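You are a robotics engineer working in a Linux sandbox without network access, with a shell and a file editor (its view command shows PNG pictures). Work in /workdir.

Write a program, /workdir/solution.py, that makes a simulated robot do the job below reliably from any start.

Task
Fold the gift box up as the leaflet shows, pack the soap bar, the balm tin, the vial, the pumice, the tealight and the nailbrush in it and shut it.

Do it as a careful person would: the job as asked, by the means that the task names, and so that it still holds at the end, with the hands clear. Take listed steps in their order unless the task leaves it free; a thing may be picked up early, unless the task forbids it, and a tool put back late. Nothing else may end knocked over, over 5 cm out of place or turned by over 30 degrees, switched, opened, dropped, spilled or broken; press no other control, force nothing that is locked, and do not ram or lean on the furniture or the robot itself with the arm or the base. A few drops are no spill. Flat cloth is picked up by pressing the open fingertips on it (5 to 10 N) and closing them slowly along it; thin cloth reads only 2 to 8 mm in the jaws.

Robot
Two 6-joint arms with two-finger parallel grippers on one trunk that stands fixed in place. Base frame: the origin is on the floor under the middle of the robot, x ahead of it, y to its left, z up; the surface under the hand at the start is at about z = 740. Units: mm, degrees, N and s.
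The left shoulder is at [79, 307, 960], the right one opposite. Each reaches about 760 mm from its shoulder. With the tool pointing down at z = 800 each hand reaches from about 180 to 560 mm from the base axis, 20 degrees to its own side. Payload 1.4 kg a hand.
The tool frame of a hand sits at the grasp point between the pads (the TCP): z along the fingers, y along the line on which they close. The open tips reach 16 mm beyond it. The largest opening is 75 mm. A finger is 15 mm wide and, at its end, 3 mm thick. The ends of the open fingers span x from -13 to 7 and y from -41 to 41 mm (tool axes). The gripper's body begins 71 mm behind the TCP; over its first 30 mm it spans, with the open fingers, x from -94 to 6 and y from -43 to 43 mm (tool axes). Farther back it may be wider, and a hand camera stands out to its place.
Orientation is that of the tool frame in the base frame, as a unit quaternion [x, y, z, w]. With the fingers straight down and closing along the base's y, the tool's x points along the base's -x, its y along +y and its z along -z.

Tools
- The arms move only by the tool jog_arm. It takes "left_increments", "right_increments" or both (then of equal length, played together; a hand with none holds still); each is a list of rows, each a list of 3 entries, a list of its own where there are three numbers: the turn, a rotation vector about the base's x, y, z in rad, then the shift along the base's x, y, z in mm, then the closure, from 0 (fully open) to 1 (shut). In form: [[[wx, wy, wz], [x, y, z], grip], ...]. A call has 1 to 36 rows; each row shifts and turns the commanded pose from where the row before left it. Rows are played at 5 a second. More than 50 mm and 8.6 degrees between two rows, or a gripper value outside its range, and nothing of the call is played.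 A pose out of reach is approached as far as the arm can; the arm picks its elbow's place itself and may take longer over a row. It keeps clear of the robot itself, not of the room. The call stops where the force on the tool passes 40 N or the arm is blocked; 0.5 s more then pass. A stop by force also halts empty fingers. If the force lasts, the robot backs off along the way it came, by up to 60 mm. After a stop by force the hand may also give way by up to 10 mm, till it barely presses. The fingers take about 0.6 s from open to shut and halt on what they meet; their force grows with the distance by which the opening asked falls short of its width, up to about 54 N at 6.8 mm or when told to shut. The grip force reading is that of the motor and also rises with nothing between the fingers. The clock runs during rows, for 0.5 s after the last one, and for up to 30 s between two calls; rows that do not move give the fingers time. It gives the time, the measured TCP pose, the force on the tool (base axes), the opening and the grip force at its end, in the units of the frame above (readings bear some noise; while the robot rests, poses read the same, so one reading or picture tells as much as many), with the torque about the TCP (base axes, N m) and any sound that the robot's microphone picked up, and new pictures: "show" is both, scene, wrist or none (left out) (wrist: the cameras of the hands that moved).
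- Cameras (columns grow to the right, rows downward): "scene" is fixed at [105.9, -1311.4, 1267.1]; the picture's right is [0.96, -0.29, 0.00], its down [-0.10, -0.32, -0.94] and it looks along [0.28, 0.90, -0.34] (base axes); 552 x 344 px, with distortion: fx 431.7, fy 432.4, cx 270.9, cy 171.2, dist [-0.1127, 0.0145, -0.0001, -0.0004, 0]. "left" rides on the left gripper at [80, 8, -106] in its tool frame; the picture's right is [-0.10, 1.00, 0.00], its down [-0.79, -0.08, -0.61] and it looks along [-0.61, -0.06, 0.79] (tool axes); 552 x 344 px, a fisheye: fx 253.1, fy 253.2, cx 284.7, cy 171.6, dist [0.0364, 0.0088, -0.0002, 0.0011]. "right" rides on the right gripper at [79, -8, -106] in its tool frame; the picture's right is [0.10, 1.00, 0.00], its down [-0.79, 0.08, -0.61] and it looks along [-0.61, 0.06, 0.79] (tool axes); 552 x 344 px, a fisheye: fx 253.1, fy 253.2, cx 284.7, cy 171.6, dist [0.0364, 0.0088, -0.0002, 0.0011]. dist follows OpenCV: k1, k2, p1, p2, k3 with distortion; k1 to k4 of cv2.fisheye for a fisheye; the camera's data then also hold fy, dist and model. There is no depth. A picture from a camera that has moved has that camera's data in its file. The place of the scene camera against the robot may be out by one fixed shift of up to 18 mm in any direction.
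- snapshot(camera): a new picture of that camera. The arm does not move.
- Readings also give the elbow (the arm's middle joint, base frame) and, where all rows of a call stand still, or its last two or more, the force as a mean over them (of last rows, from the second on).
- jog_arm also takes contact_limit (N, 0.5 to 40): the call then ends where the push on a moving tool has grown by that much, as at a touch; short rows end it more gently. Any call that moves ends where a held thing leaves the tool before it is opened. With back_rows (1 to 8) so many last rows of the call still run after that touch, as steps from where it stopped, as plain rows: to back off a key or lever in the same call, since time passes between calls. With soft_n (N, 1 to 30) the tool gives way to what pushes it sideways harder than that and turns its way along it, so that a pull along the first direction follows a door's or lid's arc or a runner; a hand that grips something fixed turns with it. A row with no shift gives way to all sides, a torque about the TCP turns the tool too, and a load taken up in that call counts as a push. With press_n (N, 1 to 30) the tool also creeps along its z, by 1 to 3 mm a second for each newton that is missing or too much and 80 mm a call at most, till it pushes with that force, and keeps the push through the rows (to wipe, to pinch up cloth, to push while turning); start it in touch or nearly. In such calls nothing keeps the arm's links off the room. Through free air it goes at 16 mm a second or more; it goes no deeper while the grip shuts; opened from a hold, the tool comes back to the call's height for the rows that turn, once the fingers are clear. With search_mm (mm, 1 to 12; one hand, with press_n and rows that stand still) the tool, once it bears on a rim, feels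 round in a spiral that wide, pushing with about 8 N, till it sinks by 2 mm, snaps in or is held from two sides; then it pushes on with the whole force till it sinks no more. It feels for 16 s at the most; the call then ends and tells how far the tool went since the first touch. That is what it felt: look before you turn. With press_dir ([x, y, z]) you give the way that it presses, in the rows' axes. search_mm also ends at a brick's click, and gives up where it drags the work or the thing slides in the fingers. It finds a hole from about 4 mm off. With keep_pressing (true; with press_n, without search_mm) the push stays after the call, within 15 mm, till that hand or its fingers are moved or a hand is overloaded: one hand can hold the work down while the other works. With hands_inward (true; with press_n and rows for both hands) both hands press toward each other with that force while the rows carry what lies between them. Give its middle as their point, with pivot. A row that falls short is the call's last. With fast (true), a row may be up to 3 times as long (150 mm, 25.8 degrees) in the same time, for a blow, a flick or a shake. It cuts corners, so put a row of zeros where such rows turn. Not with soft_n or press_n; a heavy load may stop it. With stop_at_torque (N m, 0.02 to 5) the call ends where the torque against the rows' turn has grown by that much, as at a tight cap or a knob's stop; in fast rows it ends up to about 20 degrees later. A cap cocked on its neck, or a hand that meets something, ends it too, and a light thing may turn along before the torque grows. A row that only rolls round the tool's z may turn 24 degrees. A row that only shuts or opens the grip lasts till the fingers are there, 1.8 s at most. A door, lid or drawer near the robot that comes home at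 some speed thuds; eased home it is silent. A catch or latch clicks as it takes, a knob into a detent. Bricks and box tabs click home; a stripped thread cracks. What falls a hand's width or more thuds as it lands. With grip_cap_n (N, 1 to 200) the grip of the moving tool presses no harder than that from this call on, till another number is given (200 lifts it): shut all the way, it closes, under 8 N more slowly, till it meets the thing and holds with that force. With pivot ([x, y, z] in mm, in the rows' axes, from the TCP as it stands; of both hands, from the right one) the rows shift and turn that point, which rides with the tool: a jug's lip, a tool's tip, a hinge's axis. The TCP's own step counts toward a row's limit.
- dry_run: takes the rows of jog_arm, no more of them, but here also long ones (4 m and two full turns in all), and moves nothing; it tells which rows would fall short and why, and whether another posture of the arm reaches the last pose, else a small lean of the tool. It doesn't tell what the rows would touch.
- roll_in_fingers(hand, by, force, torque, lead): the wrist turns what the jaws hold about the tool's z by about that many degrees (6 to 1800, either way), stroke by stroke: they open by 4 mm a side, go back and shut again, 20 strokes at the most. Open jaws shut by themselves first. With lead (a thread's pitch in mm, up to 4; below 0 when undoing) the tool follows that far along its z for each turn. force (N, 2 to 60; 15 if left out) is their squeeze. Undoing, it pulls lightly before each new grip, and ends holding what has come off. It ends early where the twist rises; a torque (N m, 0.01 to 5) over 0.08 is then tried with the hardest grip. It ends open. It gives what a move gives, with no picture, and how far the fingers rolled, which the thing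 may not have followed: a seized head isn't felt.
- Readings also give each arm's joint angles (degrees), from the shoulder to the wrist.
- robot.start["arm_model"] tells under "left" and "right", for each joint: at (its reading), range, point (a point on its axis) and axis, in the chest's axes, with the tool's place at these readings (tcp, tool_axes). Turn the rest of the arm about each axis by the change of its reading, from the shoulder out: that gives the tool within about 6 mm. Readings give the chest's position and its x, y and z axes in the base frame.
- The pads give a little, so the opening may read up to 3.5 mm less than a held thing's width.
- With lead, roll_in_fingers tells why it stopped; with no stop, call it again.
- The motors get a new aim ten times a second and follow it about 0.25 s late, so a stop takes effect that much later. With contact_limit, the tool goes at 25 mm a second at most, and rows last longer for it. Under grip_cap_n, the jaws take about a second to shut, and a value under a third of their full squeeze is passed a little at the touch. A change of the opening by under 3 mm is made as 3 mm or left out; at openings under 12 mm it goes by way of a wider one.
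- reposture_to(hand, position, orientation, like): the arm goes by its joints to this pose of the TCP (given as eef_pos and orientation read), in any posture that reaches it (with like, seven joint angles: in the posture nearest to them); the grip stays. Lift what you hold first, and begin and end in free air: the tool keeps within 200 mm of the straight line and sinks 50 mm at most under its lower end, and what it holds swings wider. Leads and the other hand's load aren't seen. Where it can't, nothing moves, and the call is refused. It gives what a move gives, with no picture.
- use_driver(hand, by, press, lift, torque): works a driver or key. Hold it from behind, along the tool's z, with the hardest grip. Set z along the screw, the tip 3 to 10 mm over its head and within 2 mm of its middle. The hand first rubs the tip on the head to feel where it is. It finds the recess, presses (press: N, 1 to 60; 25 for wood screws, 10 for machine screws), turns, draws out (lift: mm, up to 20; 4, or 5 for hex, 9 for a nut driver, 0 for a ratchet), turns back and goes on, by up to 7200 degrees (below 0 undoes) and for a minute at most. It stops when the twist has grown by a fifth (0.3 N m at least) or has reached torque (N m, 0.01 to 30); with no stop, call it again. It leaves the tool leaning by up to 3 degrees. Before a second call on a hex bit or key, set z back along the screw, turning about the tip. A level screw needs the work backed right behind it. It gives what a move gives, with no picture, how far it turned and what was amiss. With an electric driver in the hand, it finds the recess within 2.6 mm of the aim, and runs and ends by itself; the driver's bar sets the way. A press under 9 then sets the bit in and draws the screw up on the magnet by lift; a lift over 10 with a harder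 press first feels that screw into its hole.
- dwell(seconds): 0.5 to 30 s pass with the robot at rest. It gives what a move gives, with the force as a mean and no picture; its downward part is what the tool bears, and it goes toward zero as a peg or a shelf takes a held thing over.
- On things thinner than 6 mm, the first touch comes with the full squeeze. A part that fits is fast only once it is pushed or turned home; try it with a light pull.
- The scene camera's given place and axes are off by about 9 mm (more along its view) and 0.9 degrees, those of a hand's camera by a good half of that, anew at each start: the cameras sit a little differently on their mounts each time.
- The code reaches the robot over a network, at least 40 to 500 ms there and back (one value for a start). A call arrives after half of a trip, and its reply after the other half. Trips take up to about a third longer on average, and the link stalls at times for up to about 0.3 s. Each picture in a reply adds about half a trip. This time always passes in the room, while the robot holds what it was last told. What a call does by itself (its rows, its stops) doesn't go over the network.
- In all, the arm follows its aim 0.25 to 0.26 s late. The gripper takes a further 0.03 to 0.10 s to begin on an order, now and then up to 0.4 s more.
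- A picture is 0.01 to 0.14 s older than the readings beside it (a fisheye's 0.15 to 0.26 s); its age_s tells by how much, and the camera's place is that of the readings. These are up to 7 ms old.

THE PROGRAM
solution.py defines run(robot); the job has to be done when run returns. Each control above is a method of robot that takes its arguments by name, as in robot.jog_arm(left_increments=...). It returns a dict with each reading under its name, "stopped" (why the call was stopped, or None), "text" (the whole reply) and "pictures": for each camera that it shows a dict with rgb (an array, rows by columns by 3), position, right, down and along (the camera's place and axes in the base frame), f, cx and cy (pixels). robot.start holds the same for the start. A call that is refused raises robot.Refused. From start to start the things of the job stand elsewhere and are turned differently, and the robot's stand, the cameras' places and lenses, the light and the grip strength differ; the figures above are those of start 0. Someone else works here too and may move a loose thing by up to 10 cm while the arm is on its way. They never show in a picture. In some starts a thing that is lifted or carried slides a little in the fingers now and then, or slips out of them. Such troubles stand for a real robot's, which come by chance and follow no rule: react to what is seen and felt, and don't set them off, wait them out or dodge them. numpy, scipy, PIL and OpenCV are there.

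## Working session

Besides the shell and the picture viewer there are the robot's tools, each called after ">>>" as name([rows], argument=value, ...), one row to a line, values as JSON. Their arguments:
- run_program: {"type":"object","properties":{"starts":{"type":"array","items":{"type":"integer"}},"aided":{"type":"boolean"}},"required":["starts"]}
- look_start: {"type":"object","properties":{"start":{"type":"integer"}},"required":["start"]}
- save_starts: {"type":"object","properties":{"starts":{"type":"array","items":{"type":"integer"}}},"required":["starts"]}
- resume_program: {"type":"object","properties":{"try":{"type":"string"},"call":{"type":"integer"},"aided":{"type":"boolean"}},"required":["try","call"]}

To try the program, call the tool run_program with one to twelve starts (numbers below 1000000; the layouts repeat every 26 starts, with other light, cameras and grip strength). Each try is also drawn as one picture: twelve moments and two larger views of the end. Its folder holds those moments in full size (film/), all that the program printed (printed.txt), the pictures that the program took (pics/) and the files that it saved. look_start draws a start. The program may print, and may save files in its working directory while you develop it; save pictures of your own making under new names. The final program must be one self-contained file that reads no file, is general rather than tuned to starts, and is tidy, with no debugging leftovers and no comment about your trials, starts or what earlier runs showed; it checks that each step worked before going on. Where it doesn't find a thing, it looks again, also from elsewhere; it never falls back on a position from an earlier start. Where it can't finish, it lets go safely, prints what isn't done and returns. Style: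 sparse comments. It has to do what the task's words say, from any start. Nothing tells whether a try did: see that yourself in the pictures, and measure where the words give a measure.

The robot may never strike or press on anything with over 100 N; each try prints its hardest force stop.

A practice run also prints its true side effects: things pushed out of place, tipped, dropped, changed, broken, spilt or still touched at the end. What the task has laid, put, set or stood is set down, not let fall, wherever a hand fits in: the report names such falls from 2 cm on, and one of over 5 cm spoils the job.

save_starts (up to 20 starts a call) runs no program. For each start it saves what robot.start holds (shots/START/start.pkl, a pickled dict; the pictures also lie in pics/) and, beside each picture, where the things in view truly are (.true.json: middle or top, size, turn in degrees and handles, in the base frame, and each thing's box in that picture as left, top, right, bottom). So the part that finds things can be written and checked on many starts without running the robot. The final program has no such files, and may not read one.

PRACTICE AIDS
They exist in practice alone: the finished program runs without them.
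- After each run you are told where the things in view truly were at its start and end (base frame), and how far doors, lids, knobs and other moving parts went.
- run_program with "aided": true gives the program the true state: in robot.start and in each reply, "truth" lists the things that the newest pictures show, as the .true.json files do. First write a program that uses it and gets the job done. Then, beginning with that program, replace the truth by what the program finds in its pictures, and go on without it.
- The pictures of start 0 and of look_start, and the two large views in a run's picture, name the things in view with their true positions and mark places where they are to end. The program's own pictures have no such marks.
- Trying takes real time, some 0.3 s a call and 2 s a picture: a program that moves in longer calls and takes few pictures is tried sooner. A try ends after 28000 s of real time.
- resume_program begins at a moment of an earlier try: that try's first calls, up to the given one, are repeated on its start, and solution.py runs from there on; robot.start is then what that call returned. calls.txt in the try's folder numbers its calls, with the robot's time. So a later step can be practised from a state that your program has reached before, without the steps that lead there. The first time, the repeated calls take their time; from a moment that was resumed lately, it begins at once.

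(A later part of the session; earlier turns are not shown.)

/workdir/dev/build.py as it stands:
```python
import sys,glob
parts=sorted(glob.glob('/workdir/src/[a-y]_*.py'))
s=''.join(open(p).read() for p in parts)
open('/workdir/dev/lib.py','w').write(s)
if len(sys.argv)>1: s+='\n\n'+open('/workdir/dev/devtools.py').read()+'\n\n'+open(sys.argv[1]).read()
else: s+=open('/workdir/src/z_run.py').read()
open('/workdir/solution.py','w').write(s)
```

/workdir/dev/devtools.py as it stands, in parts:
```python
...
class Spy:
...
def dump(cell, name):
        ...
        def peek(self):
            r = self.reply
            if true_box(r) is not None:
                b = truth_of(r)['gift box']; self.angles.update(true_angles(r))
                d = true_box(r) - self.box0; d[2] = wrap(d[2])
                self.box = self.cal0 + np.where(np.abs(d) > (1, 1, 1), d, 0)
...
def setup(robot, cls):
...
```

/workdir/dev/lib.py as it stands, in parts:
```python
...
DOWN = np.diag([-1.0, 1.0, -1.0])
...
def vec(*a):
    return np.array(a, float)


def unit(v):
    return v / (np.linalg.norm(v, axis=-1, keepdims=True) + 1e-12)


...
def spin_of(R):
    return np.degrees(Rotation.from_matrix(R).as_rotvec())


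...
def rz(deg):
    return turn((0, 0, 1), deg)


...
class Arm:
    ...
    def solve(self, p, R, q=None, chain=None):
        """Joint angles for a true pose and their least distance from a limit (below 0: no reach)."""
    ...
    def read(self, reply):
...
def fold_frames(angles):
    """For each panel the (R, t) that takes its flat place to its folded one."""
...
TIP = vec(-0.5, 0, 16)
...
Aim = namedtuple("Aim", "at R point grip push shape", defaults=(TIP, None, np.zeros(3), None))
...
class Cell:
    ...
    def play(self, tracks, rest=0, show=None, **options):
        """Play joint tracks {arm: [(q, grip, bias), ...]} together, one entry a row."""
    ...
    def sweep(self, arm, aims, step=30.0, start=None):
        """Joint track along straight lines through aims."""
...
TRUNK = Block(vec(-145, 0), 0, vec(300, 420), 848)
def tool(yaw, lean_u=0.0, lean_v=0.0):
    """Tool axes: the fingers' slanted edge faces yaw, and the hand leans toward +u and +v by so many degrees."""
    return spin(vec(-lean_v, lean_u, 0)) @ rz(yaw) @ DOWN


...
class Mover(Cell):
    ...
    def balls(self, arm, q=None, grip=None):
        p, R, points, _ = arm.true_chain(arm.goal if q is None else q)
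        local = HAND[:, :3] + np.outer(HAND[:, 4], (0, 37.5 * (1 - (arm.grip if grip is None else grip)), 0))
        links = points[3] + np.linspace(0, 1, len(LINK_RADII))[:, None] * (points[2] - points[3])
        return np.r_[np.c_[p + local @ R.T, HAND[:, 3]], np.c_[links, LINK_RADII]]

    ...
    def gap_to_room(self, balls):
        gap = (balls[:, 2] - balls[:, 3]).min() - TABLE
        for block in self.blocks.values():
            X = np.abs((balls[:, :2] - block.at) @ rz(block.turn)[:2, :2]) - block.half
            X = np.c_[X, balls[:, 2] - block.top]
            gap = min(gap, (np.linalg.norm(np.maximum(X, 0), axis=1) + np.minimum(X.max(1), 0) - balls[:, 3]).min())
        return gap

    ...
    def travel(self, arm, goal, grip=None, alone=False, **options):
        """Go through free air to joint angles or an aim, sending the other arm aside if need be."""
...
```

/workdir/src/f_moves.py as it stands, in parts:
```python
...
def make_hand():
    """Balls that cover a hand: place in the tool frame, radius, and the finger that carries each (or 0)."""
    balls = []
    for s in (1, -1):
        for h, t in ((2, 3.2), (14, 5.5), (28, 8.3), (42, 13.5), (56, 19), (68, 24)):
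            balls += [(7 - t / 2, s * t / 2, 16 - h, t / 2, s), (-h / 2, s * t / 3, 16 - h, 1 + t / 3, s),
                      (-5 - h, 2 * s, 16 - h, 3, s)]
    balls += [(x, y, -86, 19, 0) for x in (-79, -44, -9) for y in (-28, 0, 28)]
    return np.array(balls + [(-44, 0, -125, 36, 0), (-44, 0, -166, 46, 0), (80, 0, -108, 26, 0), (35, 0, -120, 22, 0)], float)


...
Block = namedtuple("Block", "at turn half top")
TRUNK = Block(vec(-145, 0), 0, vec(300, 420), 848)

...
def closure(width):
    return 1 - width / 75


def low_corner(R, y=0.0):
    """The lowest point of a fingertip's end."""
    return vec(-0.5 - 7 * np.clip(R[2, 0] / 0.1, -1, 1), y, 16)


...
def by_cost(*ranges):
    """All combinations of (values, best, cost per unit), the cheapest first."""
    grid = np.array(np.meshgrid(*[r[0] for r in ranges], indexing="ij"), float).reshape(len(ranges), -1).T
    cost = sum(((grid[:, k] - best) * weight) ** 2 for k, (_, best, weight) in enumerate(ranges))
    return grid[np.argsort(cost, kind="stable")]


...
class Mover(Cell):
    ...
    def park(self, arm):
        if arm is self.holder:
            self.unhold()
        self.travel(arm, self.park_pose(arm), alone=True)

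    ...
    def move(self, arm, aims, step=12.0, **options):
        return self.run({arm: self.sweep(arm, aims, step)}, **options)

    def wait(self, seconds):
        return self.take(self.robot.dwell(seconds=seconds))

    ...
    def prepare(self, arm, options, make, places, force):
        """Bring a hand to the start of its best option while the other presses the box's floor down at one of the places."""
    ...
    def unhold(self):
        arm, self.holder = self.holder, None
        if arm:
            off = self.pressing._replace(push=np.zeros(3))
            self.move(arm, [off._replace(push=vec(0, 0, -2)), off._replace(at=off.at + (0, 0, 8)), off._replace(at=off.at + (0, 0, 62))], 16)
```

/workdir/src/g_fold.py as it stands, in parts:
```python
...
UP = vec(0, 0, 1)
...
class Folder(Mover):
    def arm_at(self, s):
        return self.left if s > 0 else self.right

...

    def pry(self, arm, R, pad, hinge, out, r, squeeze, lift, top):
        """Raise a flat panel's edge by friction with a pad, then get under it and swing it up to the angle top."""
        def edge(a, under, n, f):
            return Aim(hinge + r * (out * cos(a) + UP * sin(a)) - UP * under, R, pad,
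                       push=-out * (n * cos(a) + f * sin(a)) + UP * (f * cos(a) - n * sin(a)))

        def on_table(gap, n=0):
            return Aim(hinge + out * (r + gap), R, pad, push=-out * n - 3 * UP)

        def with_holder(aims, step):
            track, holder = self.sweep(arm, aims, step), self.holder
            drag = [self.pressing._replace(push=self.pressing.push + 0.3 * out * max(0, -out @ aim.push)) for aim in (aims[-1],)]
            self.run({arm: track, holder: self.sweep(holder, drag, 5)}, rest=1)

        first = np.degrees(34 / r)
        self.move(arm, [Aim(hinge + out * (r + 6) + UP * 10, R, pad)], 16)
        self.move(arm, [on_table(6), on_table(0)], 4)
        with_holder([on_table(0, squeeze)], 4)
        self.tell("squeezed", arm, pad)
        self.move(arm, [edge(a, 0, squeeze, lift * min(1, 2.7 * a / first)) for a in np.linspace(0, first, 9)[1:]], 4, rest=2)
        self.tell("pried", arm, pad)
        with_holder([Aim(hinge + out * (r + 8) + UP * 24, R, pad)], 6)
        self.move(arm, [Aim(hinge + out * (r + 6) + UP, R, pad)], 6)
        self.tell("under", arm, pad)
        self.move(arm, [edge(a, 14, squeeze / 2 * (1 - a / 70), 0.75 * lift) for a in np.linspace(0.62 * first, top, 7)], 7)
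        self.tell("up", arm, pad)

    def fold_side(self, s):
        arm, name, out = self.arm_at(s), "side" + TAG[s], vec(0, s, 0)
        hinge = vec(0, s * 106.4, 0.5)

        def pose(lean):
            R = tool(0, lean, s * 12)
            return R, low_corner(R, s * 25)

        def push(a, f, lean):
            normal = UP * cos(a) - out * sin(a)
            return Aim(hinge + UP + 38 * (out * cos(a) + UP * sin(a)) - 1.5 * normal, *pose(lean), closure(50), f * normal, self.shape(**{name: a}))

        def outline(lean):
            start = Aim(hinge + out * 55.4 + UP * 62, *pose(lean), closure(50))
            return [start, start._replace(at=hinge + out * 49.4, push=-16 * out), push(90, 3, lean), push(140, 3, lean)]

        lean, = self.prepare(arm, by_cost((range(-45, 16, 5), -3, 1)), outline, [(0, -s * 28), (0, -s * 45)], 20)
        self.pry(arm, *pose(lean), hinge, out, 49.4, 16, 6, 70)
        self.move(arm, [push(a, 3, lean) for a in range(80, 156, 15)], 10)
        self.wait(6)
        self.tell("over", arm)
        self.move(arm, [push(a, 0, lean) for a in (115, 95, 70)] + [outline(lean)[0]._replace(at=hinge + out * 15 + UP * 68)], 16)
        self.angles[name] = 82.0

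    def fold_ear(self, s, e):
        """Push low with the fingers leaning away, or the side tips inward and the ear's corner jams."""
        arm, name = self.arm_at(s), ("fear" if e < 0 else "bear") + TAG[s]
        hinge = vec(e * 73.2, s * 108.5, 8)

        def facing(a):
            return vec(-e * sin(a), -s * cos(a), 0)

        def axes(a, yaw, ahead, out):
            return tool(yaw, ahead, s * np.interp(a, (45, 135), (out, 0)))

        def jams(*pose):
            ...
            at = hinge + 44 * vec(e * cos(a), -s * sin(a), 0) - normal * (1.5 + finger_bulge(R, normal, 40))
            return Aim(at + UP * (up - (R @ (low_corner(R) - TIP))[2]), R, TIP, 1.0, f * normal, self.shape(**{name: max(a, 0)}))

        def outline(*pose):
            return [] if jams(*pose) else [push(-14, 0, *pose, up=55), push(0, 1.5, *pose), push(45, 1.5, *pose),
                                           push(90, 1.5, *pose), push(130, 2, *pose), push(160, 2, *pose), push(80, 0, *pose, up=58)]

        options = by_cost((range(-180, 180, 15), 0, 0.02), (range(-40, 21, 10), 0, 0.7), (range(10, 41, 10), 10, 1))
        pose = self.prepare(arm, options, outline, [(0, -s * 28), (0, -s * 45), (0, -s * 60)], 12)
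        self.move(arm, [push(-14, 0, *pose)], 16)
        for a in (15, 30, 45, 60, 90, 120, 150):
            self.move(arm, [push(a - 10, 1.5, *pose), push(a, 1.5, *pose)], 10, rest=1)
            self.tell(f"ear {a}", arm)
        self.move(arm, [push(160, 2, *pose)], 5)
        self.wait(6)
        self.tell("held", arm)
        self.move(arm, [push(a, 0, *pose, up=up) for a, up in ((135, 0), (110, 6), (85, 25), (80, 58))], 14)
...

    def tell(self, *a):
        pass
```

```bash
cd /workdir; cat > dev/e5.py <<'E'
import re
def limit(c, R1, p1, d, n=35, grip=1.0):
    arm = c.right; p0, R0 = arm.sent
    rows = [[np.radians(spin_of(R1 @ R0.T)).tolist(), (p1 - p0).tolist(), grip]] + [[[0, 0, 0], list(map(float, d)), grip]] * n
    t = c.robot.robot.dry_run(right_increments=rows)['text']
    m = re.search(r'\(row (\d+): ([^;]*); short by ([\d.]+)', t)
    if not m: return 'free'
    k = int(m.group(1)); p = p1 + (k - 1) * vec(*d) - unit(vec(*d)) * float(m.group(3))
    q, _ = arm.solve(p, R1, chain=arm.chain); e = arm.errors; arm.errors = e * 0; arm.errors[6:8] = -0.2
    b = c.balls(arm, q, grip); arm.errors = e
    g = [c.gap_to_room(b[j:j + 1] + (0, 0, 0, 0)) if b[j, 2] - b[j, 3] > 790 else 99 for j in range(len(b))]
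    return f"{p} row{k} {m.group(2)[:34]} mygap {min(g):.0f} ball {int(np.argmin(g))}"
def run(robot):
    c = setup(robot, Folder); c.blocks = {'trunk': TRUNK}
    c.travel(c.right, vec(20, 10, 85, 85, 90, 0))
    for name, R1, p1, d in (
        ('tip top', rz(90) @ DOWN, (120, -60, 930), (0, 0, -3)),
        ('tip top2', rz(90) @ DOWN, (130, -150, 930), (0, 0, -3)),
        ('cam down', DOWN, (200, -60, 800), (0, 0, -3)),
        ('cam pitch20', tool(0, -20), (225, -60, 830), (0, 0, -3)),
        ('cam pitch30', tool(0, -30), (240, -60, 830), (0, 0, -3)),
        ('cam pitch30 x', tool(0, -30), (350, -60, 760), (-5, 0, 0)),
        ('cam pitch10 x', tool(0, -10), (330, -60, 765), (-5, 0, 0)),
        ('motor x', tool(170), (330, -20, 765), (-5, 0, 0)),
        ('motor x lean', tool(170, 20), (330, -20, 765), (-5, 0, 0)),
        ('side x', tool(90), (330, -60, 757), (-5, 0, 0)),
        ('side x lean', tool(90, 15), (330, -60, 757), (-5, 0, 0)),
        ('side x lean-', tool(90, -12), (330, -60, 757), (-5, 0, 0)),
        ('y-200', DOWN, (330, -200, 765), (-5, 0, 0)),
        ('y-280', DOWN, (330, -280, 765), (-5, 0, 0)),
        ('y-280 90', tool(90), (330, -280, 765), (-5, 0, 0)),
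        ('y-280 60', tool(60, 0, -10), (330, -280, 765), (-5, 0, 0)),
        ('y0 pole', tool(60), (250, 0, 950), (-7, 0, 0)),
        ): print(name, limit(c, R1, vec(*p1), d))
    print('open', limit(c, tool(90), vec(330, -60, 757), (-5, 0, 0), grip=0.0))
E
python dev/build.py dev/e5.py
```

```text
(no output)
```

>>> run_program(starts=[1], aided=true)

```text
start 1: the program ran to its end; ended at 4 s after 19 calls; force stops 0; side effects: none; picture: runs/019_start1/film.png
truly, at the start (base frame, mm): gift box middle [362.0, -56.0, 741.0], turned -97.0 degrees; soap bar middle [357.0, 182.0, 757.0], turned -96.0 degrees; gift box inside top [364.0, -56.0, 743.0], turned -97.0 degrees; balm tin middle [440.0, 167.0, 757.0], turned -110.0 degrees; vial middle [524.0, 151.0, 757.0], turned -103.0 degrees; pumice middle [339.0, -346.0, 757.0], turned 59.0 degrees; tealight middle [418.0, -379.0, 756.0], turned 67.0 degrees; nailbrush middle [496.0, -413.0, 757.0], turned 73.0 degrees; yellow t-shirt middle [492.0, 481.0, 773.0], its own corners (two of the hem, then the upper outer ends) [[507.0, 525.0, 741.0], [512.0, 470.0, 741.0], [511.0, 382.0, 741.0], [441.0, 526.0, 741.0]], the middle of its top edge [490.0, 451.0, 797.0], 19% lying open; muslin middle [504.0, -653.0, 754.0], its own corners [[494.0, -583.0, 741.0], [440.0, -628.0, 741.0], [534.0, -691.0, 767.0], [579.0, -621.0, 741.0]], 22% lying open; brush board middle [418.0, -379.0, 744.0], turned 67.0 degrees; soap board middle [440.0, 167.0, 744.0], turned -100.0 degrees; gift box left front ear middle [276.0, 86.0, 741.0], turned to -0.0 degrees (shut 90.0, open 0.0); gift box left side middle [378.0, 74.0, 741.0], turned to 0.0 degrees (shut 90.0, open 0.0)
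truly, at the end (base frame, mm): gift box middle [362.0, -56.0, 741.0], turned -97.0 degrees; soap bar middle [357.0, 182.0, 757.0], turned -96.0 degrees; gift box inside top [364.0, -56.0, 743.0], turned -97.0 degrees; balm tin middle [440.0, 167.0, 757.0], turned -110.0 degrees; vial middle [524.0, 151.0, 757.0], turned -103.0 degrees; pumice middle [339.0, -346.0, 757.0], turned 59.0 degrees; tealight middle [418.0, -379.0, 756.0], turned 67.0 degrees; nailbrush middle [496.0, -413.0, 757.0], turned 73.0 degrees; yellow t-shirt middle [492.0, 481.0, 773.0], its own corners (two of the hem, then the upper outer ends) [[507.0, 525.0, 741.0], [512.0, 470.0, 741.0], [511.0, 382.0, 741.0], [441.0, 526.0, 741.0]], the middle of its top edge [490.0, 451.0, 797.0], 19% lying open; gift box right side middle [347.0, -186.0, 741.0], turned to 0.0 degrees (shut 90.0, open 0.0); gift box right front ear middle [245.0, -174.0, 741.0], turned to -0.0 degrees (shut 90.0, open 0.0); gift box right back ear middle [447.0, -198.0, 741.0], turned to 0.0 degrees (shut 90.0, open 0.0); gift box front wall middle [262.0, -44.0, 741.0], turned to -0.0 degrees (shut 90.0, open 0.0); gift box wall top middle [234.0, -41.0, 741.0], turned to -0.0 degrees (shut 90.0, open 0.0); gift box inner wall middle [207.0, -38.0, 741.0], turned to -0.0 degrees (shut 90.0, open 0.0); gift box back wall middle [463.0, -68.0, 741.0], turned to -0.0 degrees (shut 90.0, open 0.0)
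truly, parts that move: gift box left front ear turns from 90 (shut) to 0 (open) degrees: -0 at the start, -0 to -0 on the way, -0 at the end; gift box left side turns from 90 (shut) to 0 (open) degrees: 0 at the start, 0 to 0 on the way, 0 at the end; gift box right side turns from 90 (shut) to 0 (open) degrees: 0 at the start, 0 to 0 on the way, 0 at the end; gift box right front ear turns from 90 (shut) to 0 (open) degrees: -0 at the start, -0 to -0 on the way, -0 at the end; gift box right back ear turns from 90 (shut) to 0 (open) degrees: 0 at the start, 0 to 0 on the way, 0 at the end; gift box front wall turns from 90 (shut) to 0 (open) degrees: -0 at the start, -0 to -0 on the way, -0 at the end; gift box wall top turns from 90 (shut) to 0 (open) degrees: -0 at the start, -0 to -0 on the way, -0 at the end; gift box inner wall turns from 90 (shut) to 0 (open) degrees: -0 at the start, -0 to -0 on the way, -0 at the end
tip top [120. -60. 876.] row20 the arm would meet the robot's bod mygap 11 ball 2
tip top2 [ 130. -150.  876.] row20 the arm would meet the robot's bod mygap 11 ball 2
cam down [200. -60. 754.] row18 the arm would meet the robot's bod mygap -12 ball 47
cam pitch20 [225. -60. 791.] row16 the arm would meet the robot's bod mygap -9 ball 47
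cam pitch30 [240. -60. 813.] row8 the arm would meet the robot's bod mygap -7 ball 47
cam pitch30 x [314. -60. 760.] row9 the arm would meet the robot's bod mygap 47 ball 48
cam pitch10 x [274. -60. 765.] row13 the arm would meet the robot's bod mygap -3 ball 47
motor x [267. -20. 765.] row15 the arm would meet the robot's bod mygap 10 ball 38
motor x lean [347. -20. 765.] row1 joint 6 at its end (1 is at the sh mygap 51 ball 28
side x [227. -60. 757.] row23 the arm would meet the robot's bod mygap 25 ball 38
side x lean [210. -60. 757.] row26 the arm would meet the robot's bod mygap 31 ball 44
side x lean- [239. -60. 757.] row20 the arm would meet the robot's bod mygap 20 ball 44
y-200 [ 187. -200.  765.] row31 the arm would meet the robot's bod mygap -1 ball 47
y-280 [ 203. -280.  765.] row27 the arm would meet the robot's bod mygap -1 ball 47
y-280 90 [ 227. -280.  765.] row23 the arm would meet the robot's bod mygap 25 ball 44
y-280 60 [ 220. -280.  765.] row24 the arm would meet the robot's bod mygap 1 ball 47
y0 pole [ 26.   0. 950.] row34 the arm would meet the robot's bod mygap 85 ball 2
open [227. -60. 757.] row23 the arm would meet the robot's bod mygap 10 ball 15
```

```bash
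cd /workdir; python - <<'E'
p='/workdir/src/f_moves.py'; s=open(p).read()
s=s.replace("""    return np.array(balls + [(-44, 0, -125, 36, 0), (-44, 0, -166, 46, 0), (80, 0, -108, 26, 0), (35, 0, -120, 22, 0)], float)""",
"""    balls += [(x, y, -115, 16, 0) for x in (-66, -22) for y in (-47, 47)]
    return np.array(balls + [(-44, 0, -125, 36, 0), (-44, 0, -166, 46, 0), (72, 0, -128, 26, 0), (30, 0, -135, 22, 0)], float)""")
s=s.replace("vec(300, 420), 848)","vec(300, 420), 850)")
open(p,'w').write(s)
p='/workdir/src/g_fold.py'; s=open(p).read()
s=s.replace("hinge = vec(e * 73.2, s * 108.5, 8)","hinge = vec(e * 73.2, s * 108.5, 14)")
s=s.replace("[push(-14, 0, *pose, up=55), push(0, 1.5, *pose), push(45, 1.5, *pose),\n                                           push(90, 1.5, *pose), push(130, 2, *pose), push(160, 2, *pose), push(80, 0, *pose, up=58)]",
"[push(-35, 0, *pose, up=48), push(0, 1, *pose), push(45, 1, *pose),\n                                           push(90, 1, *pose), push(140, 1, *pose), push(80, 0, *pose, up=55)]")
a=s.index("        pose = self.prepare(arm, options, outline, [(0, -s * 28), (0, -s * 45), (0, -s * 60)], 12)"); b=s.index("    def tell")
s=s[:a]+'''        pose = self.prepare(arm, options, outline, [(0, -s * 45), (-e * 40, -s * 55)], 12)
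        self.move(arm, [push(-35, 0, *pose)] + [push(a, min(1, max(a, 0) / 15), *pose) for a in range(-10, 141, 15)], 10)
        self.wait(5)
        self.tell("held", arm)
        self.move(arm, [push(a, 0, *pose, up=up) for a, up in ((120, 0), (100, 6), (80, 25), (75, 55))], 14)
        self.angles[name] = 85.0

    def front_pose(self, arm, lean_u, lean_v, width, outer):
        """Jaws across the front wall: the axes and the tip of the outer or the inner pad."""
        R = tool(-90 * arm.side, lean_u, arm.side * lean_v)
        return R, low_corner(R, np.sign(R[0, 1]) * (-width if outer else width) / 2)

    def on_inner(self, v, front, top, inner, u=-170):
        shape = self.shape(front=front, top=top, inner=inner)
        R, t = fold_frames(shape)["inner"]
        return R @ vec(u, v, 0) + t, R[:, 2], shape

    def raise_front(self, arm):
        out = vec(-1, 0, 0)

        def push(v, lean_v, angles, f, width=30):
            at, normal, shape = self.on_inner(v, *angles)
            return Aim(at, *self.front_pose(arm, -8, lean_v, width, True), closure(width), f * normal, shape)

        def outline(v, lean_v):
            start = Aim(vec(-186.5, v, 62), *self.front_pose(arm, -8, lean_v, 75, True), 0.0)
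            return [start, start._replace(at=vec(-180.5, v, 0.5), push=-11 * out), push(v, lean_v, (90, 10, 10), 7),
                    push(v, lean_v, (90, 90, 45), 7)]

        options = by_cost(((-88, -25, 0, 25, 88), 25 * arm.side, 0.1), ((0, 12, 24), 0, 1))
        v, lean_v = self.prepare(arm, options, outline, [(0, -arm.side * 50), (30, -arm.side * 60)], 18)
        self.pry(arm, *self.front_pose(arm, -8, lean_v, 75, True), vec(-76.6, v, 0.5), out, 103.9, 11, 3.5, 36, 70)
        self.move(arm, [push(v, lean_v, (78, 5, 5), 3, 75), push(v, lean_v, (90, 5, 5), 3.5)], 10)
        self.wait(4)
        self.tell("front", arm)
        for angles in ((90, 30, 10), (90, 60, 10), (90, 90, 10), (90, 90, 30), (90, 90, 50)):
            self.move(arm, [push(v, lean_v, angles, 6)], 6, rest=2)
            self.tell(str(angles), arm)
        self.wait(4)
        self.tell("held", arm)
        self.move(arm, [push(v, lean_v, a, 0) for a in ((90, 90, 10), (85, 60, 20), (60, 50, 20), (45, 40, 20))], 12, rest=3)
        self.tell("off", arm)
        return v, lean_v

'''+s[b:]
s=s.replace("def pry(self, arm, R, pad, hinge, out, r, squeeze, lift, top):","def pry(self, arm, R, pad, hinge, out, r, squeeze, lift, first, top):").replace("        first = np.degrees(34 / r)\n","")
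s=s.replace("49.4, 16, 6, 70)","49.4, 16, 6, 38, 70)")
s=s.replace("with_holder([Aim(hinge + out * (r + 8) + UP * 24, R, pad)], 6)","with_holder([Aim(hinge + out * (r + 8) + UP * 0.45 * r, R, pad)], 6)")
s=s.replace("np.linspace(0.62 * first, top, 7)","np.linspace(np.degrees(np.arcsin(18 / r)), top, 7)")
s=s.replace("    def front_pose(",'''    def right_side(self, s):
        """Push a side upright again."""
        arm = self.arm_at(s)

        def aims(lean):
            R = tool(0, lean, s * 12)
            return [Aim(vec(0, s * v, w), R, low_corner(R, s * 25), closure(50), vec(0, -s * f, 0))
                    for v, w, f in ((148, 70, 0), (146, 28, 0), (122, 32, 1), (106, 34, 2), (125, 36, 0), (130, 70, 0))]

        lean, = self.prepare(arm, by_cost((range(-45, 16, 5), -3, 1)), aims, [(0, -s * 45), (-40, -s * 55), (40, -s * 55)], 12)
        self.move(arm, aims(lean)[1:4], 10)
        self.wait(4)
        self.tell("upright", arm)
        self.move(arm, aims(lean)[4:], 12)

    def front_pose(''')
open(p,'w').write(s)
E
cat > dev/e4.py <<'E'
def run(robot):
    c = setup(robot, Folder)
    c.note = lambda arm, b: print(arm.name, np.array(b[1]), np.array(b[2]), round(b[0]))
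    c.fold_side(-1); c.peek(); c.tell('done')
    c.fold_side(1); c.peek(); c.tell('done')
    c.unhold(); L, R = c.left, c.right
    c.park(L); c.park(R)
    def both(du, w, g): return {a: [Aim(vec(du, a.side * 110, w), tool(0, -10), TIP, g)] for a in (L, R)}
    for a, aims in both(0, 75, closure(45)).items(): c.travel(a, aims[0])
    for k in (both(0, 25, None), both(0, 25, 1.0), both(35, 26, None), both(35, 25, closure(30)), both(35, 75, None)):
        c.run({a: c.sweep(a, aims, 8) for a, aims in k.items()}, rest=4); c.tell('shift', R)
    c.peek()
    for s in (1, -1):
        for e in (-s, s): c.fold_ear(s, e); c.peek(); c.tell('done')
        c.right_side(s); c.peek(); c.tell('done')
    dump(c, 'ears')
    c.raise_front(c.right); c.peek(); dump(c, 'front')
    c.play({R: []}, rest=1, show='both')
E
python dev/build.py dev/e4.py
```

```text
(no output)
```

>>> run_program(starts=[1], aided=true)

```text
start 1: the program ran to its end; ended at 263 s after 99 calls; force stops 0; side effects: gift box is still touched; picture: runs/020_start1/film.png
truly, at the start (base frame, mm): gift box middle [362.0, -56.0, 741.0], turned -97.0 degrees; soap bar middle [357.0, 182.0, 757.0], turned -96.0 degrees; gift box inside top [364.0, -56.0, 743.0], turned -97.0 degrees; balm tin middle [440.0, 167.0, 757.0], turned -110.0 degrees; vial middle [524.0, 151.0, 757.0], turned -103.0 degrees; pumice middle [339.0, -346.0, 757.0], turned 59.0 degrees; tealight middle [418.0, -379.0, 756.0], turned 67.0 degrees; nailbrush middle [496.0, -413.0, 757.0], turned 73.0 degrees; yellow t-shirt middle [492.0, 481.0, 773.0], its own corners (two of the hem, then the upper outer ends) [[507.0, 525.0, 741.0], [512.0, 470.0, 741.0], [511.0, 382.0, 741.0], [441.0, 526.0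, 741.0]], the middle of its top edge [490.0, 451.0, 797.0], 19% lying open; muslin middle [504.0, -653.0, 754.0], its own corners [[494.0, -583.0, 741.0], [440.0, -628.0, 741.0], [534.0, -691.0, 767.0], [579.0, -621.0, 741.0]], 22% lying open; brush board middle [418.0, -379.0, 744.0], turned 67.0 degrees; soap board middle [440.0, 167.0, 744.0], turned -100.0 degrees; gift box left front ear middle [276.0, 86.0, 741.0], turned to -0.0 degrees (shut 90.0, open 0.0); gift box left side middle [378.0, 74.0, 741.0], turned to 0.0 degrees (shut 90.0, open 0.0)
truly, at the end (base frame, mm): gift box middle [405.0, -55.0, 741.0], turned -91.0 degrees; soap bar middle [357.0, 182.0, 757.0], turned -96.0 degrees; gift box inside top [407.0, -55.0, 743.0], turned -91.0 degrees; balm tin middle [440.0, 167.0, 757.0], turned -110.0 degrees; vial middle [524.0, 151.0, 757.0], turned -103.0 degrees; pumice middle [339.0, -346.0, 757.0], turned 59.0 degrees; tealight middle [418.0, -379.0, 756.0], turned 67.0 degrees; nailbrush middle [496.0, -413.0, 757.0], turned 73.0 degrees; gift box left side middle [407.0, 63.0, 763.0], turned to 63.1 degrees (shut 90.0, open 0.0); gift box right front ear middle [305.0, -157.0, 770.0], turned to 28.9 degrees (shut 90.0, open 0.0); gift box left back ear middle [494.0, 40.0, 774.0], turned to 59.9 degrees (shut 90.0, open 0.0); gift box left front ear middle [306.0, 56.0, 767.0], turned to 17.9 degrees (shut 90.0, open 0.0); gift box front wall middle [304.0, -53.0, 742.0], turned to 0.6 degrees (shut 90.0, open 0.0); gift box back wall middle [506.0, -56.0, 741.0], turned to 0.1 degrees (shut 90.0, open 0.0); gift box wall top middle [276.0, -53.0, 742.0], turned to -0.1 degrees (shut 90.0, open 0.0); gift box right side middle [403.0, -171.0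, 764.0], turned to 66.0 degrees (shut 90.0, open 0.0)
truly, parts that move: gift box left front ear turns from 90 (shut) to 0 (open) degrees: -0 at the start, -1.2 to 34.8 on the way, 17.9 at the end; gift box left side turns from 90 (shut) to 0 (open) degrees: 0 at the start, 0 to 134.8 on the way, 63.1 at the end; gift box right side turns from 90 (shut) to 0 (open) degrees: 0 at the start, 0 to 137.4 on the way, 66 at the end; gift box right back ear turns from 90 (shut) to 0 (open) degrees: 0 at the start, -5.9 to 135.4 on the way, 78 at the end; gift box right front ear turns from 90 (shut) to 0 (open) degrees: -0 at the start, -5.9 to 79.4 on the way, 28.9 at the end; gift box back wall turns from 90 (shut) to 0 (open) degrees: -0 at the start, -0 to 0.1 on the way, 0.1 at the end; gift box front wall turns from 90 (shut) to 0 (open) degrees: -0 at the start, -0 to 0.6 on the way, 0.6 at the end; gift box wall top turns from 90 (shut) to 0 (open) degrees: -0 at the start, -0.1 to 0.2 on the way, -0.1 at the end
398. -58.  -5.] fearR=79.4 sideL=78.7 bearL=60.0 fearL=16.2 sideR=92.0
done t193 box[398. -58.  -5.] sideL=78.7 fearR=44.5 bearL=60.0 fearL=16.2
right [-5.] [  0.  45. -20. -15.  20.] 27
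upright t203 r tip[  8.7 -81.4  41. ] lag[2.9 0.2 1.2] P[-0.3  2.2 -1.1] box[398. -58.  -5.] sideR=92.1 sideL=78.7 bearR=78.1 bearL=60.0 fearR=44.5 fearL=16.2
done t205 box[398. -58.  -5.] sideL=78.7 sideR=80.7 bearL=60.0 bearR=78.1 fearL=16.2 fearR=44.5
CHECKPOINT ears call 77
right [-88.   0.] [ 0. 50.  0.  0. 20.] 11
squeezed t223 r tip[-167.2  -93.1    0.2] lag[13.3 -5.1 -0.3] P[ 8.1  1.5 -1.2] box[404. -55.  -1.] sideL=78.6 fearR=64.6 bearL=59.9 front=0.3 fearL=16.2
pried t229 r tip[-95.3 -63.8  72.5] lag[65.4 24.2 10.9] P[ 0.1  0.1 -0.6] box[405. -55.  -1.] sideL=63.1 fearR=44.5 bearL=59.9 fearL=18.0 front=0.6 sideR=77.1
under t234 r tip[-185.4  -89.8    2.1] lag[ 1.2 -1.8  0.6] P[ 0.3 -0.1 -0.6] box[405. -55.  -1.] sideL=63.1 fearR=44.5 bearL=59.9 front=0.6 fearL=18.0
up t238 r tip[-94.1 -83.3  88.3] lag[18.   4.8  4.1] P[-0.1 -0.  -1.4] box[405. -55.  -1.] sideL=63.1 fearR=45.4 bearL=59.9 fearL=18.0 front=0.6 sideR=64.6
front t245 r tip[-35.3 -80.4 102.5] lag[20.8  7.6  5.8] P[ 0.3  0.3 -0.6] box[405. -55.  -1.] sideL=63.1 fearR=45.4 bearL=59.9 fearL=18.0 sideR=64.6 front=0.6
(90, 30, 10) t247 r tip[ -8.8 -80.2  91.1] lag[26.5  7.8  2.9] P[ 0.2  0.1 -0.6] box[405. -55.  -1.] sideL=63.1 sideR=64.6 bearL=59.9 fearR=45.4 fearL=18.0 front=0.6 bearR=78.0
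(90, 60, 10) t249 r tip[-14.  -85.9  62.9] lag[ 7.2  2.2 -7.4] P[ 0.1  0.2 -0.1] box[405. -55.  -1.] sideL=63.1 sideR=64.6 fearR=45.4 bearL=59.9 fearL=18.0 front=0.6 bearR=78.0
(90, 90, 10) t250 r tip[-32.8 -93.5  34.3] lag[-15.   -5.5 -13.3] P[ 0.2 -0.1 -1.1] box[405. -55.  -1.] fearR=45.4 sideR=64.6 sideL=63.1 bearL=59.9 fearL=18.0 front=0.6 bearR=78.0
(90, 90, 30) t252 r tip[-50.7 -97.8  19.4] lag[-29.   -9.7 -15.8] P[-0.2  0.2  0.7] box[405. -55.  -1.] fearR=44.2 sideL=63.1 sideR=64.6 bearL=59.9 front=0.6 fearL=18.0
(90, 90, 50) t254 r tip[-66.4 -98.9  11. ] lag[-36.7 -10.9 -13.9] P[-0.3 -0.2  0.2] box[405. -55.  -1.] fearR=15.2 sideL=63.1 sideR=66.0 bearL=59.9 front=0.6 fearL=18.0
held t258 r tip[-66.5 -99.   11. ] lag[-36.7 -10.9 -13.9] P[-0.3 -0.2  0.2] box[405. -55.  -1.] fearR=15.2 sideL=63.1 sideR=66.0 bearL=59.9 front=0.6 fearL=17.9
off t262 r tip[-88.2 -88.4  81.3] lag[ 0.6 -0.4 -0.4] P[0.1 0.3 0.2] box[405. -55.  -1.] sideL=63.1 fearR=28.9 bearL=59.9 fearL=17.9 front=0.6 sideR=66.0
CHECKPOINT front call 98
```

```bash
cd /workdir; cat runs/020_start1/printed.txt | cut -c1-200
```

```text
right [-5.] [  0.  28. -20. -15.  30.] 17
squeezed t16 r tip[  -4.8 -151.1    0.7] lag[-4.7  4.7  0.2] P[ 0.7 14.9 -3.5] box[362. -56.  -7.] 
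pried t21 r tip[  -5.  -141.7   29.5] lag[-5.   3.6 -1.4] P[ 0.5 15.7 -4.3] box[362. -56.  -7.] sideR=35.7
under t25 r tip[  -0.9 -160.4    2.5] lag[-0.9  1.5  1. ] P[ 0.  -0.  -0.3] box[362. -56.  -7.] sideR=13.8
up t28 r tip[   0.1 -129.9   33.8] lag[ 0.2 -6.6  0.9] P[0.  5.7 0. ] box[363. -56.  -7.] sideR=58.3
over t36 r tip[  5.4 -54.4  32.4] lag[-0.4 -6.2  7.7] P[ 0.5  4.  -7.6] box[363. -56.  -7.] sideR=137.4 bearR=-5.9 fearR=-5.9
done t38 box[363. -56.  -7.] sideR=80.3 bearR=-0.8 fearR=-0.8
left [-5.] [  0. -28.   0. -15.  20.] 20
squeezed t53 l tip[ -2.7 149.2   0.8] lag[-2.7 -6.6  0.3] P[  0.5 -14.3  -3. ] box[363. -56.  -7.] sideR=80.3 fearR=-0.8
pried t58 l tip[ -2.5 143.5  21.9] lag[-2.5 -1.8 -9. ] P[  0.  -15.4  -1.3] box[363. -56.  -7.] sideL=24.4 sideR=80.3 fearR=-0.8
under t62 l tip[ -0.7 161.6   1.8] lag[-0.7 -0.2  0.3] P[0.  0.  0.1] box[363. -56.  -7.] sideL=6.7 sideR=80.3 fearR=-0.8
up t64 l tip[  0.7 138.4  31.8] lag[ 0.7 15.1 -1.1] P[-0.  -7.  -0.1] box[363. -56.  -7.] sideL=43.2 sideR=80.3 fearR=-0.8 bearR=-0.8
over t73 l tip[ 6.8 59.2 26.9] lag[ 1.  11.   2.2] P[ 0.4 -4.2 -5. ] box[363. -56.  -7.] sideL=134.8 sideR=80.3 bearL=-1.1 fearL=-1.1 fearR=-0.8 bearR=-0.8
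done t75 box[363. -56.  -7.] sideL=78.6 sideR=80.3 bearL=-1.2 fearL=-1.2 fearR=-0.8 bearR=-0.8
shift t90 r tip[  -1.  -109.2   25.1] lag[-0.9  0.8  0.1] P[ 0.1 -0.2  0.3] box[363. -56.  -7.] sideR=80.3 sideL=78.6 fearR=-0.8 fearL=-1.2 bearL=-1.2 bearR=-0.8
shift t92 r tip[  -0.6 -108.1   24.5] lag[-0.5  1.9 -0.5] P[ 0.3 -0.9  0.2] box[362. -55.  -7.] sideR=89.3 sideL=89.2 fearR=-0.7 fearL=-1.2 bearL=-1.2 bearR=-0.8
shift t95 r tip[  33.1 -107.4   25.6] lag[-1.9  2.7 -0.3] P[ 0.5 -0.5 -0.2] box[395. -59.  -7.] z743.0 tilt1 sideR=89.5 sideL=89.8 fearR=-0.7 fearL=-1.2 bearL=-1.2 bearR=-0.8
shift t96 r tip[  34.7 -108.5   25.4] lag[-0.3  1.5  0.4] P[ 0.1 -0.4 -0.1] box[395. -59.  -7.] sideR=80.4 sideL=78.6 fearR=-0.7 fearL=-1.2 bearR=-0.8 bearL=-1.2
shift t99 r tip[  35.1 -108.8   74.1] lag[ 0.2  1.2 -0.9] P[ 0.2 -0.3  0.1] box[395. -59.  -7.] sideL=78.6 sideR=80.4 fearL=-1.2 fearR=-0.7 bearL=-1.2 bearR=-0.8
left [ 30. -10.  10.] [  0. -45. -20. -15.  20.] 22
held t117 l tip[-111.7   94.5   14.9] lag[-47.1  44.2  -0.2] P[ 5.6 -4.4 -5.6] box[395. -60.  -7.] fearL=34.8 sideR=80.3 fearR=-0.7 sideL=93.4
done t119 box[396. -60.  -7.] sideR=80.3 fearL=16.2 fearR=-0.7 bearR=-0.8
left [75.  0. 10.] [-40. -55.   0. -15.  20.] 11
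held t139 l tip[71.1 65.  13.1] lag[10.1 10.5 -0.9] P[-1.9 -0.4  0.9] box[394. -59.  -6.] bearL=104.8 sideR=80.3 fearR=-0.7 sideL=92.0
done t142 box[394. -59.  -6.] bearL=60.1 sideR=80.3 fearR=-0.7 sideL=75.3
left [-5.] [-40. -55.   0. -15.  20.] 19
upright t153 l tip[ 7.  80.4 40.3] lag[ 1.2 -1.2  0.6] P[-0.4 -1.5  0.2] box[395. -59.  -6.] sideL=92.4 sideR=80.2 fearR=-0.7 bearL=60.1 fearL=16.2
done t154 box[395. -59.  -6.] sideL=78.8 sideR=80.2 fearR=-0.7 bearL=60.1 fearL=16.2
right [-30.   0.  10.] [  0.  45. -20. -15.  20.] 11
held t174 r tip[ 48.6 -71.8  13.3] lag[-1.8 -4.5 -0.7] P[-0.4 -0.3 -0.4] box[395. -58.  -6.] bearR=135.0 sideL=78.8 sideR=81.8 bearL=60.1 fearL=16.2
done t176 box[395. -58.  -6.] bearR=78.2 sideL=78.8 bearL=60.1 fearL=16.2 sideR=77.5
right [-30. -10.  10.] [  0.  45. -20. -15.  20.] 22
held t191 r tip[-100.8  -76.9   15.5] lag[-36.2 -26.6   0.4] P[ 4.7  2.2 -5.3] box[398. -58.  -5.] fearR=79.4 sideL=78.7 bearL=60.0 fearL=16.2 sideR=92.0
done t193 box[398. -58.  -5.] sideL=78.7 fearR=44.5 bearL=60.0 fearL=16.2
right [-5.] [  0.  45. -20. -15.  20.] 27
upright t203 r tip[  8.7 -81.4  41. ] lag[2.9 0.2 1.2] P[-0.3  2.2 -1.1] box[398. -58.  -5.] sideR=92.1 sideL=78.7 bearR=78.1 bearL=60.0 fearR=44.5 fearL=16.2
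done t205 box[398. -58.  -5.] sideL=78.7 sideR=80.7 bearL=60.0 bearR=78.1 fearL=16.2 fearR=44.5
CHECKPOINT ears call 77
right [-88.   0.] [ 0. 50.  0.  0. 20.] 11
squeezed t223 r tip[-167.2  -93.1    0.2] lag[13.3 -5.1 -0.3] P[ 8.1  1.5 -1.2] box[404. -55.  -1.] sideL=78.6 fearR=64.6 bearL=59.9 front=0.3 fearL=16.2
pried t229 r tip[-95.3 -63.8  72.5] lag[65.4 24.2 10.9] P[ 0.1  0.1 -0.6] box[405. -55.  -1.] sideL=63.1 fearR=44.5 bearL=59.9 fearL=18.0 front=0.6 sideR=77.1
under t234 r tip[-185.4  -89.8    2.1] lag[ 1.2 -1.8  0.6] P[ 0.3 -0.1 -0.6] box[405. -55.  -1.] sideL=63.1 fearR=44.5 bearL=59.9 front=0.6 fearL=18.0
up t238 r tip[-94.1 -83.3  88.3] lag[18.   4.8  4.1] P[-0.1 -0.  -1.4] box[405. -55.  -1.] sideL=63.1 fearR=45.4 bearL=59.9 fearL=18.0 front=0.6 sideR=64.6
front t245 r tip[-35.3 -80.4 102.5] lag[20.8  7.6  5.8] P[ 0.3  0.3 -0.6] box[405. -55.  -1.] sideL=63.1 fearR=45.4 bearL=59.9 fearL=18.0 sideR=64.6 front=0.6
(90, 30, 10) t247 r tip[ -8.8 -80.2  91.1] lag[26.5  7.8  2.9] P[ 0.2  0.1 -0.6] box[405. -55.  -1.] sideL=63.1 sideR=64.6 bearL=59.9 fearR=45.4 fearL=18.0 front=0.6 bearR=78.0
(90, 60, 10) t249 r tip[-14.  -85.9  62.9] lag[ 7.2  2.2 -7.4] P[ 0.1  0.2 -0.1] box[405. -55.  -1.] sideL=63.1 sideR=64.6 fearR=45.4 bearL=59.9 fearL=18.0 front=0.6 bearR=78.0
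(90, 90, 10) t250 r tip[-32.8 -93.5  34.3] lag[-15.   -5.5 -13.3] P[ 0.2 -0.1 -1.1] box[405. -55.  -1.] fearR=45.4 sideR=64.6 sideL=63.1 bearL=59.9 fearL=18.0 front=0.6 bearR=78.0
(90, 90, 30) t252 r tip[-50.7 -97.8  19.4] lag[-29.   -9.7 -15.8] P[-0.2  0.2  0.7] box[405. -55.  -1.] fearR=44.2 sideL=63.1 sideR=64.6 bearL=59.9 front=0.6 fearL=18.0
(90, 90, 50) t254 r tip[-66.4 -98.9  11. ] lag[-36.7 -10.9 -13.9] P[-0.3 -0.2  0.2] box[405. -55.  -1.] fearR=15.2 sideL=63.1 sideR=66.0 bearL=59.9 front=0.6 fearL=18.0
held t258 r tip[-66.5 -99.   11. ] lag[-36.7 -10.9 -13.9] P[-0.3 -0.2  0.2] box[405. -55.  -1.] fearR=15.2 sideL=63.1 sideR=66.0 bearL=59.9 front=0.6 fearL=17.9
off t262 r tip[-88.2 -88.4  81.3] lag[ 0.6 -0.4 -0.4] P[0.1 0.3 0.2] box[405. -55.  -1.] sideL=63.1 fearR=28.9 bearL=59.9 fearL=17.9 front=0.6 sideR=66.0
CHECKPOINT front call 98
```

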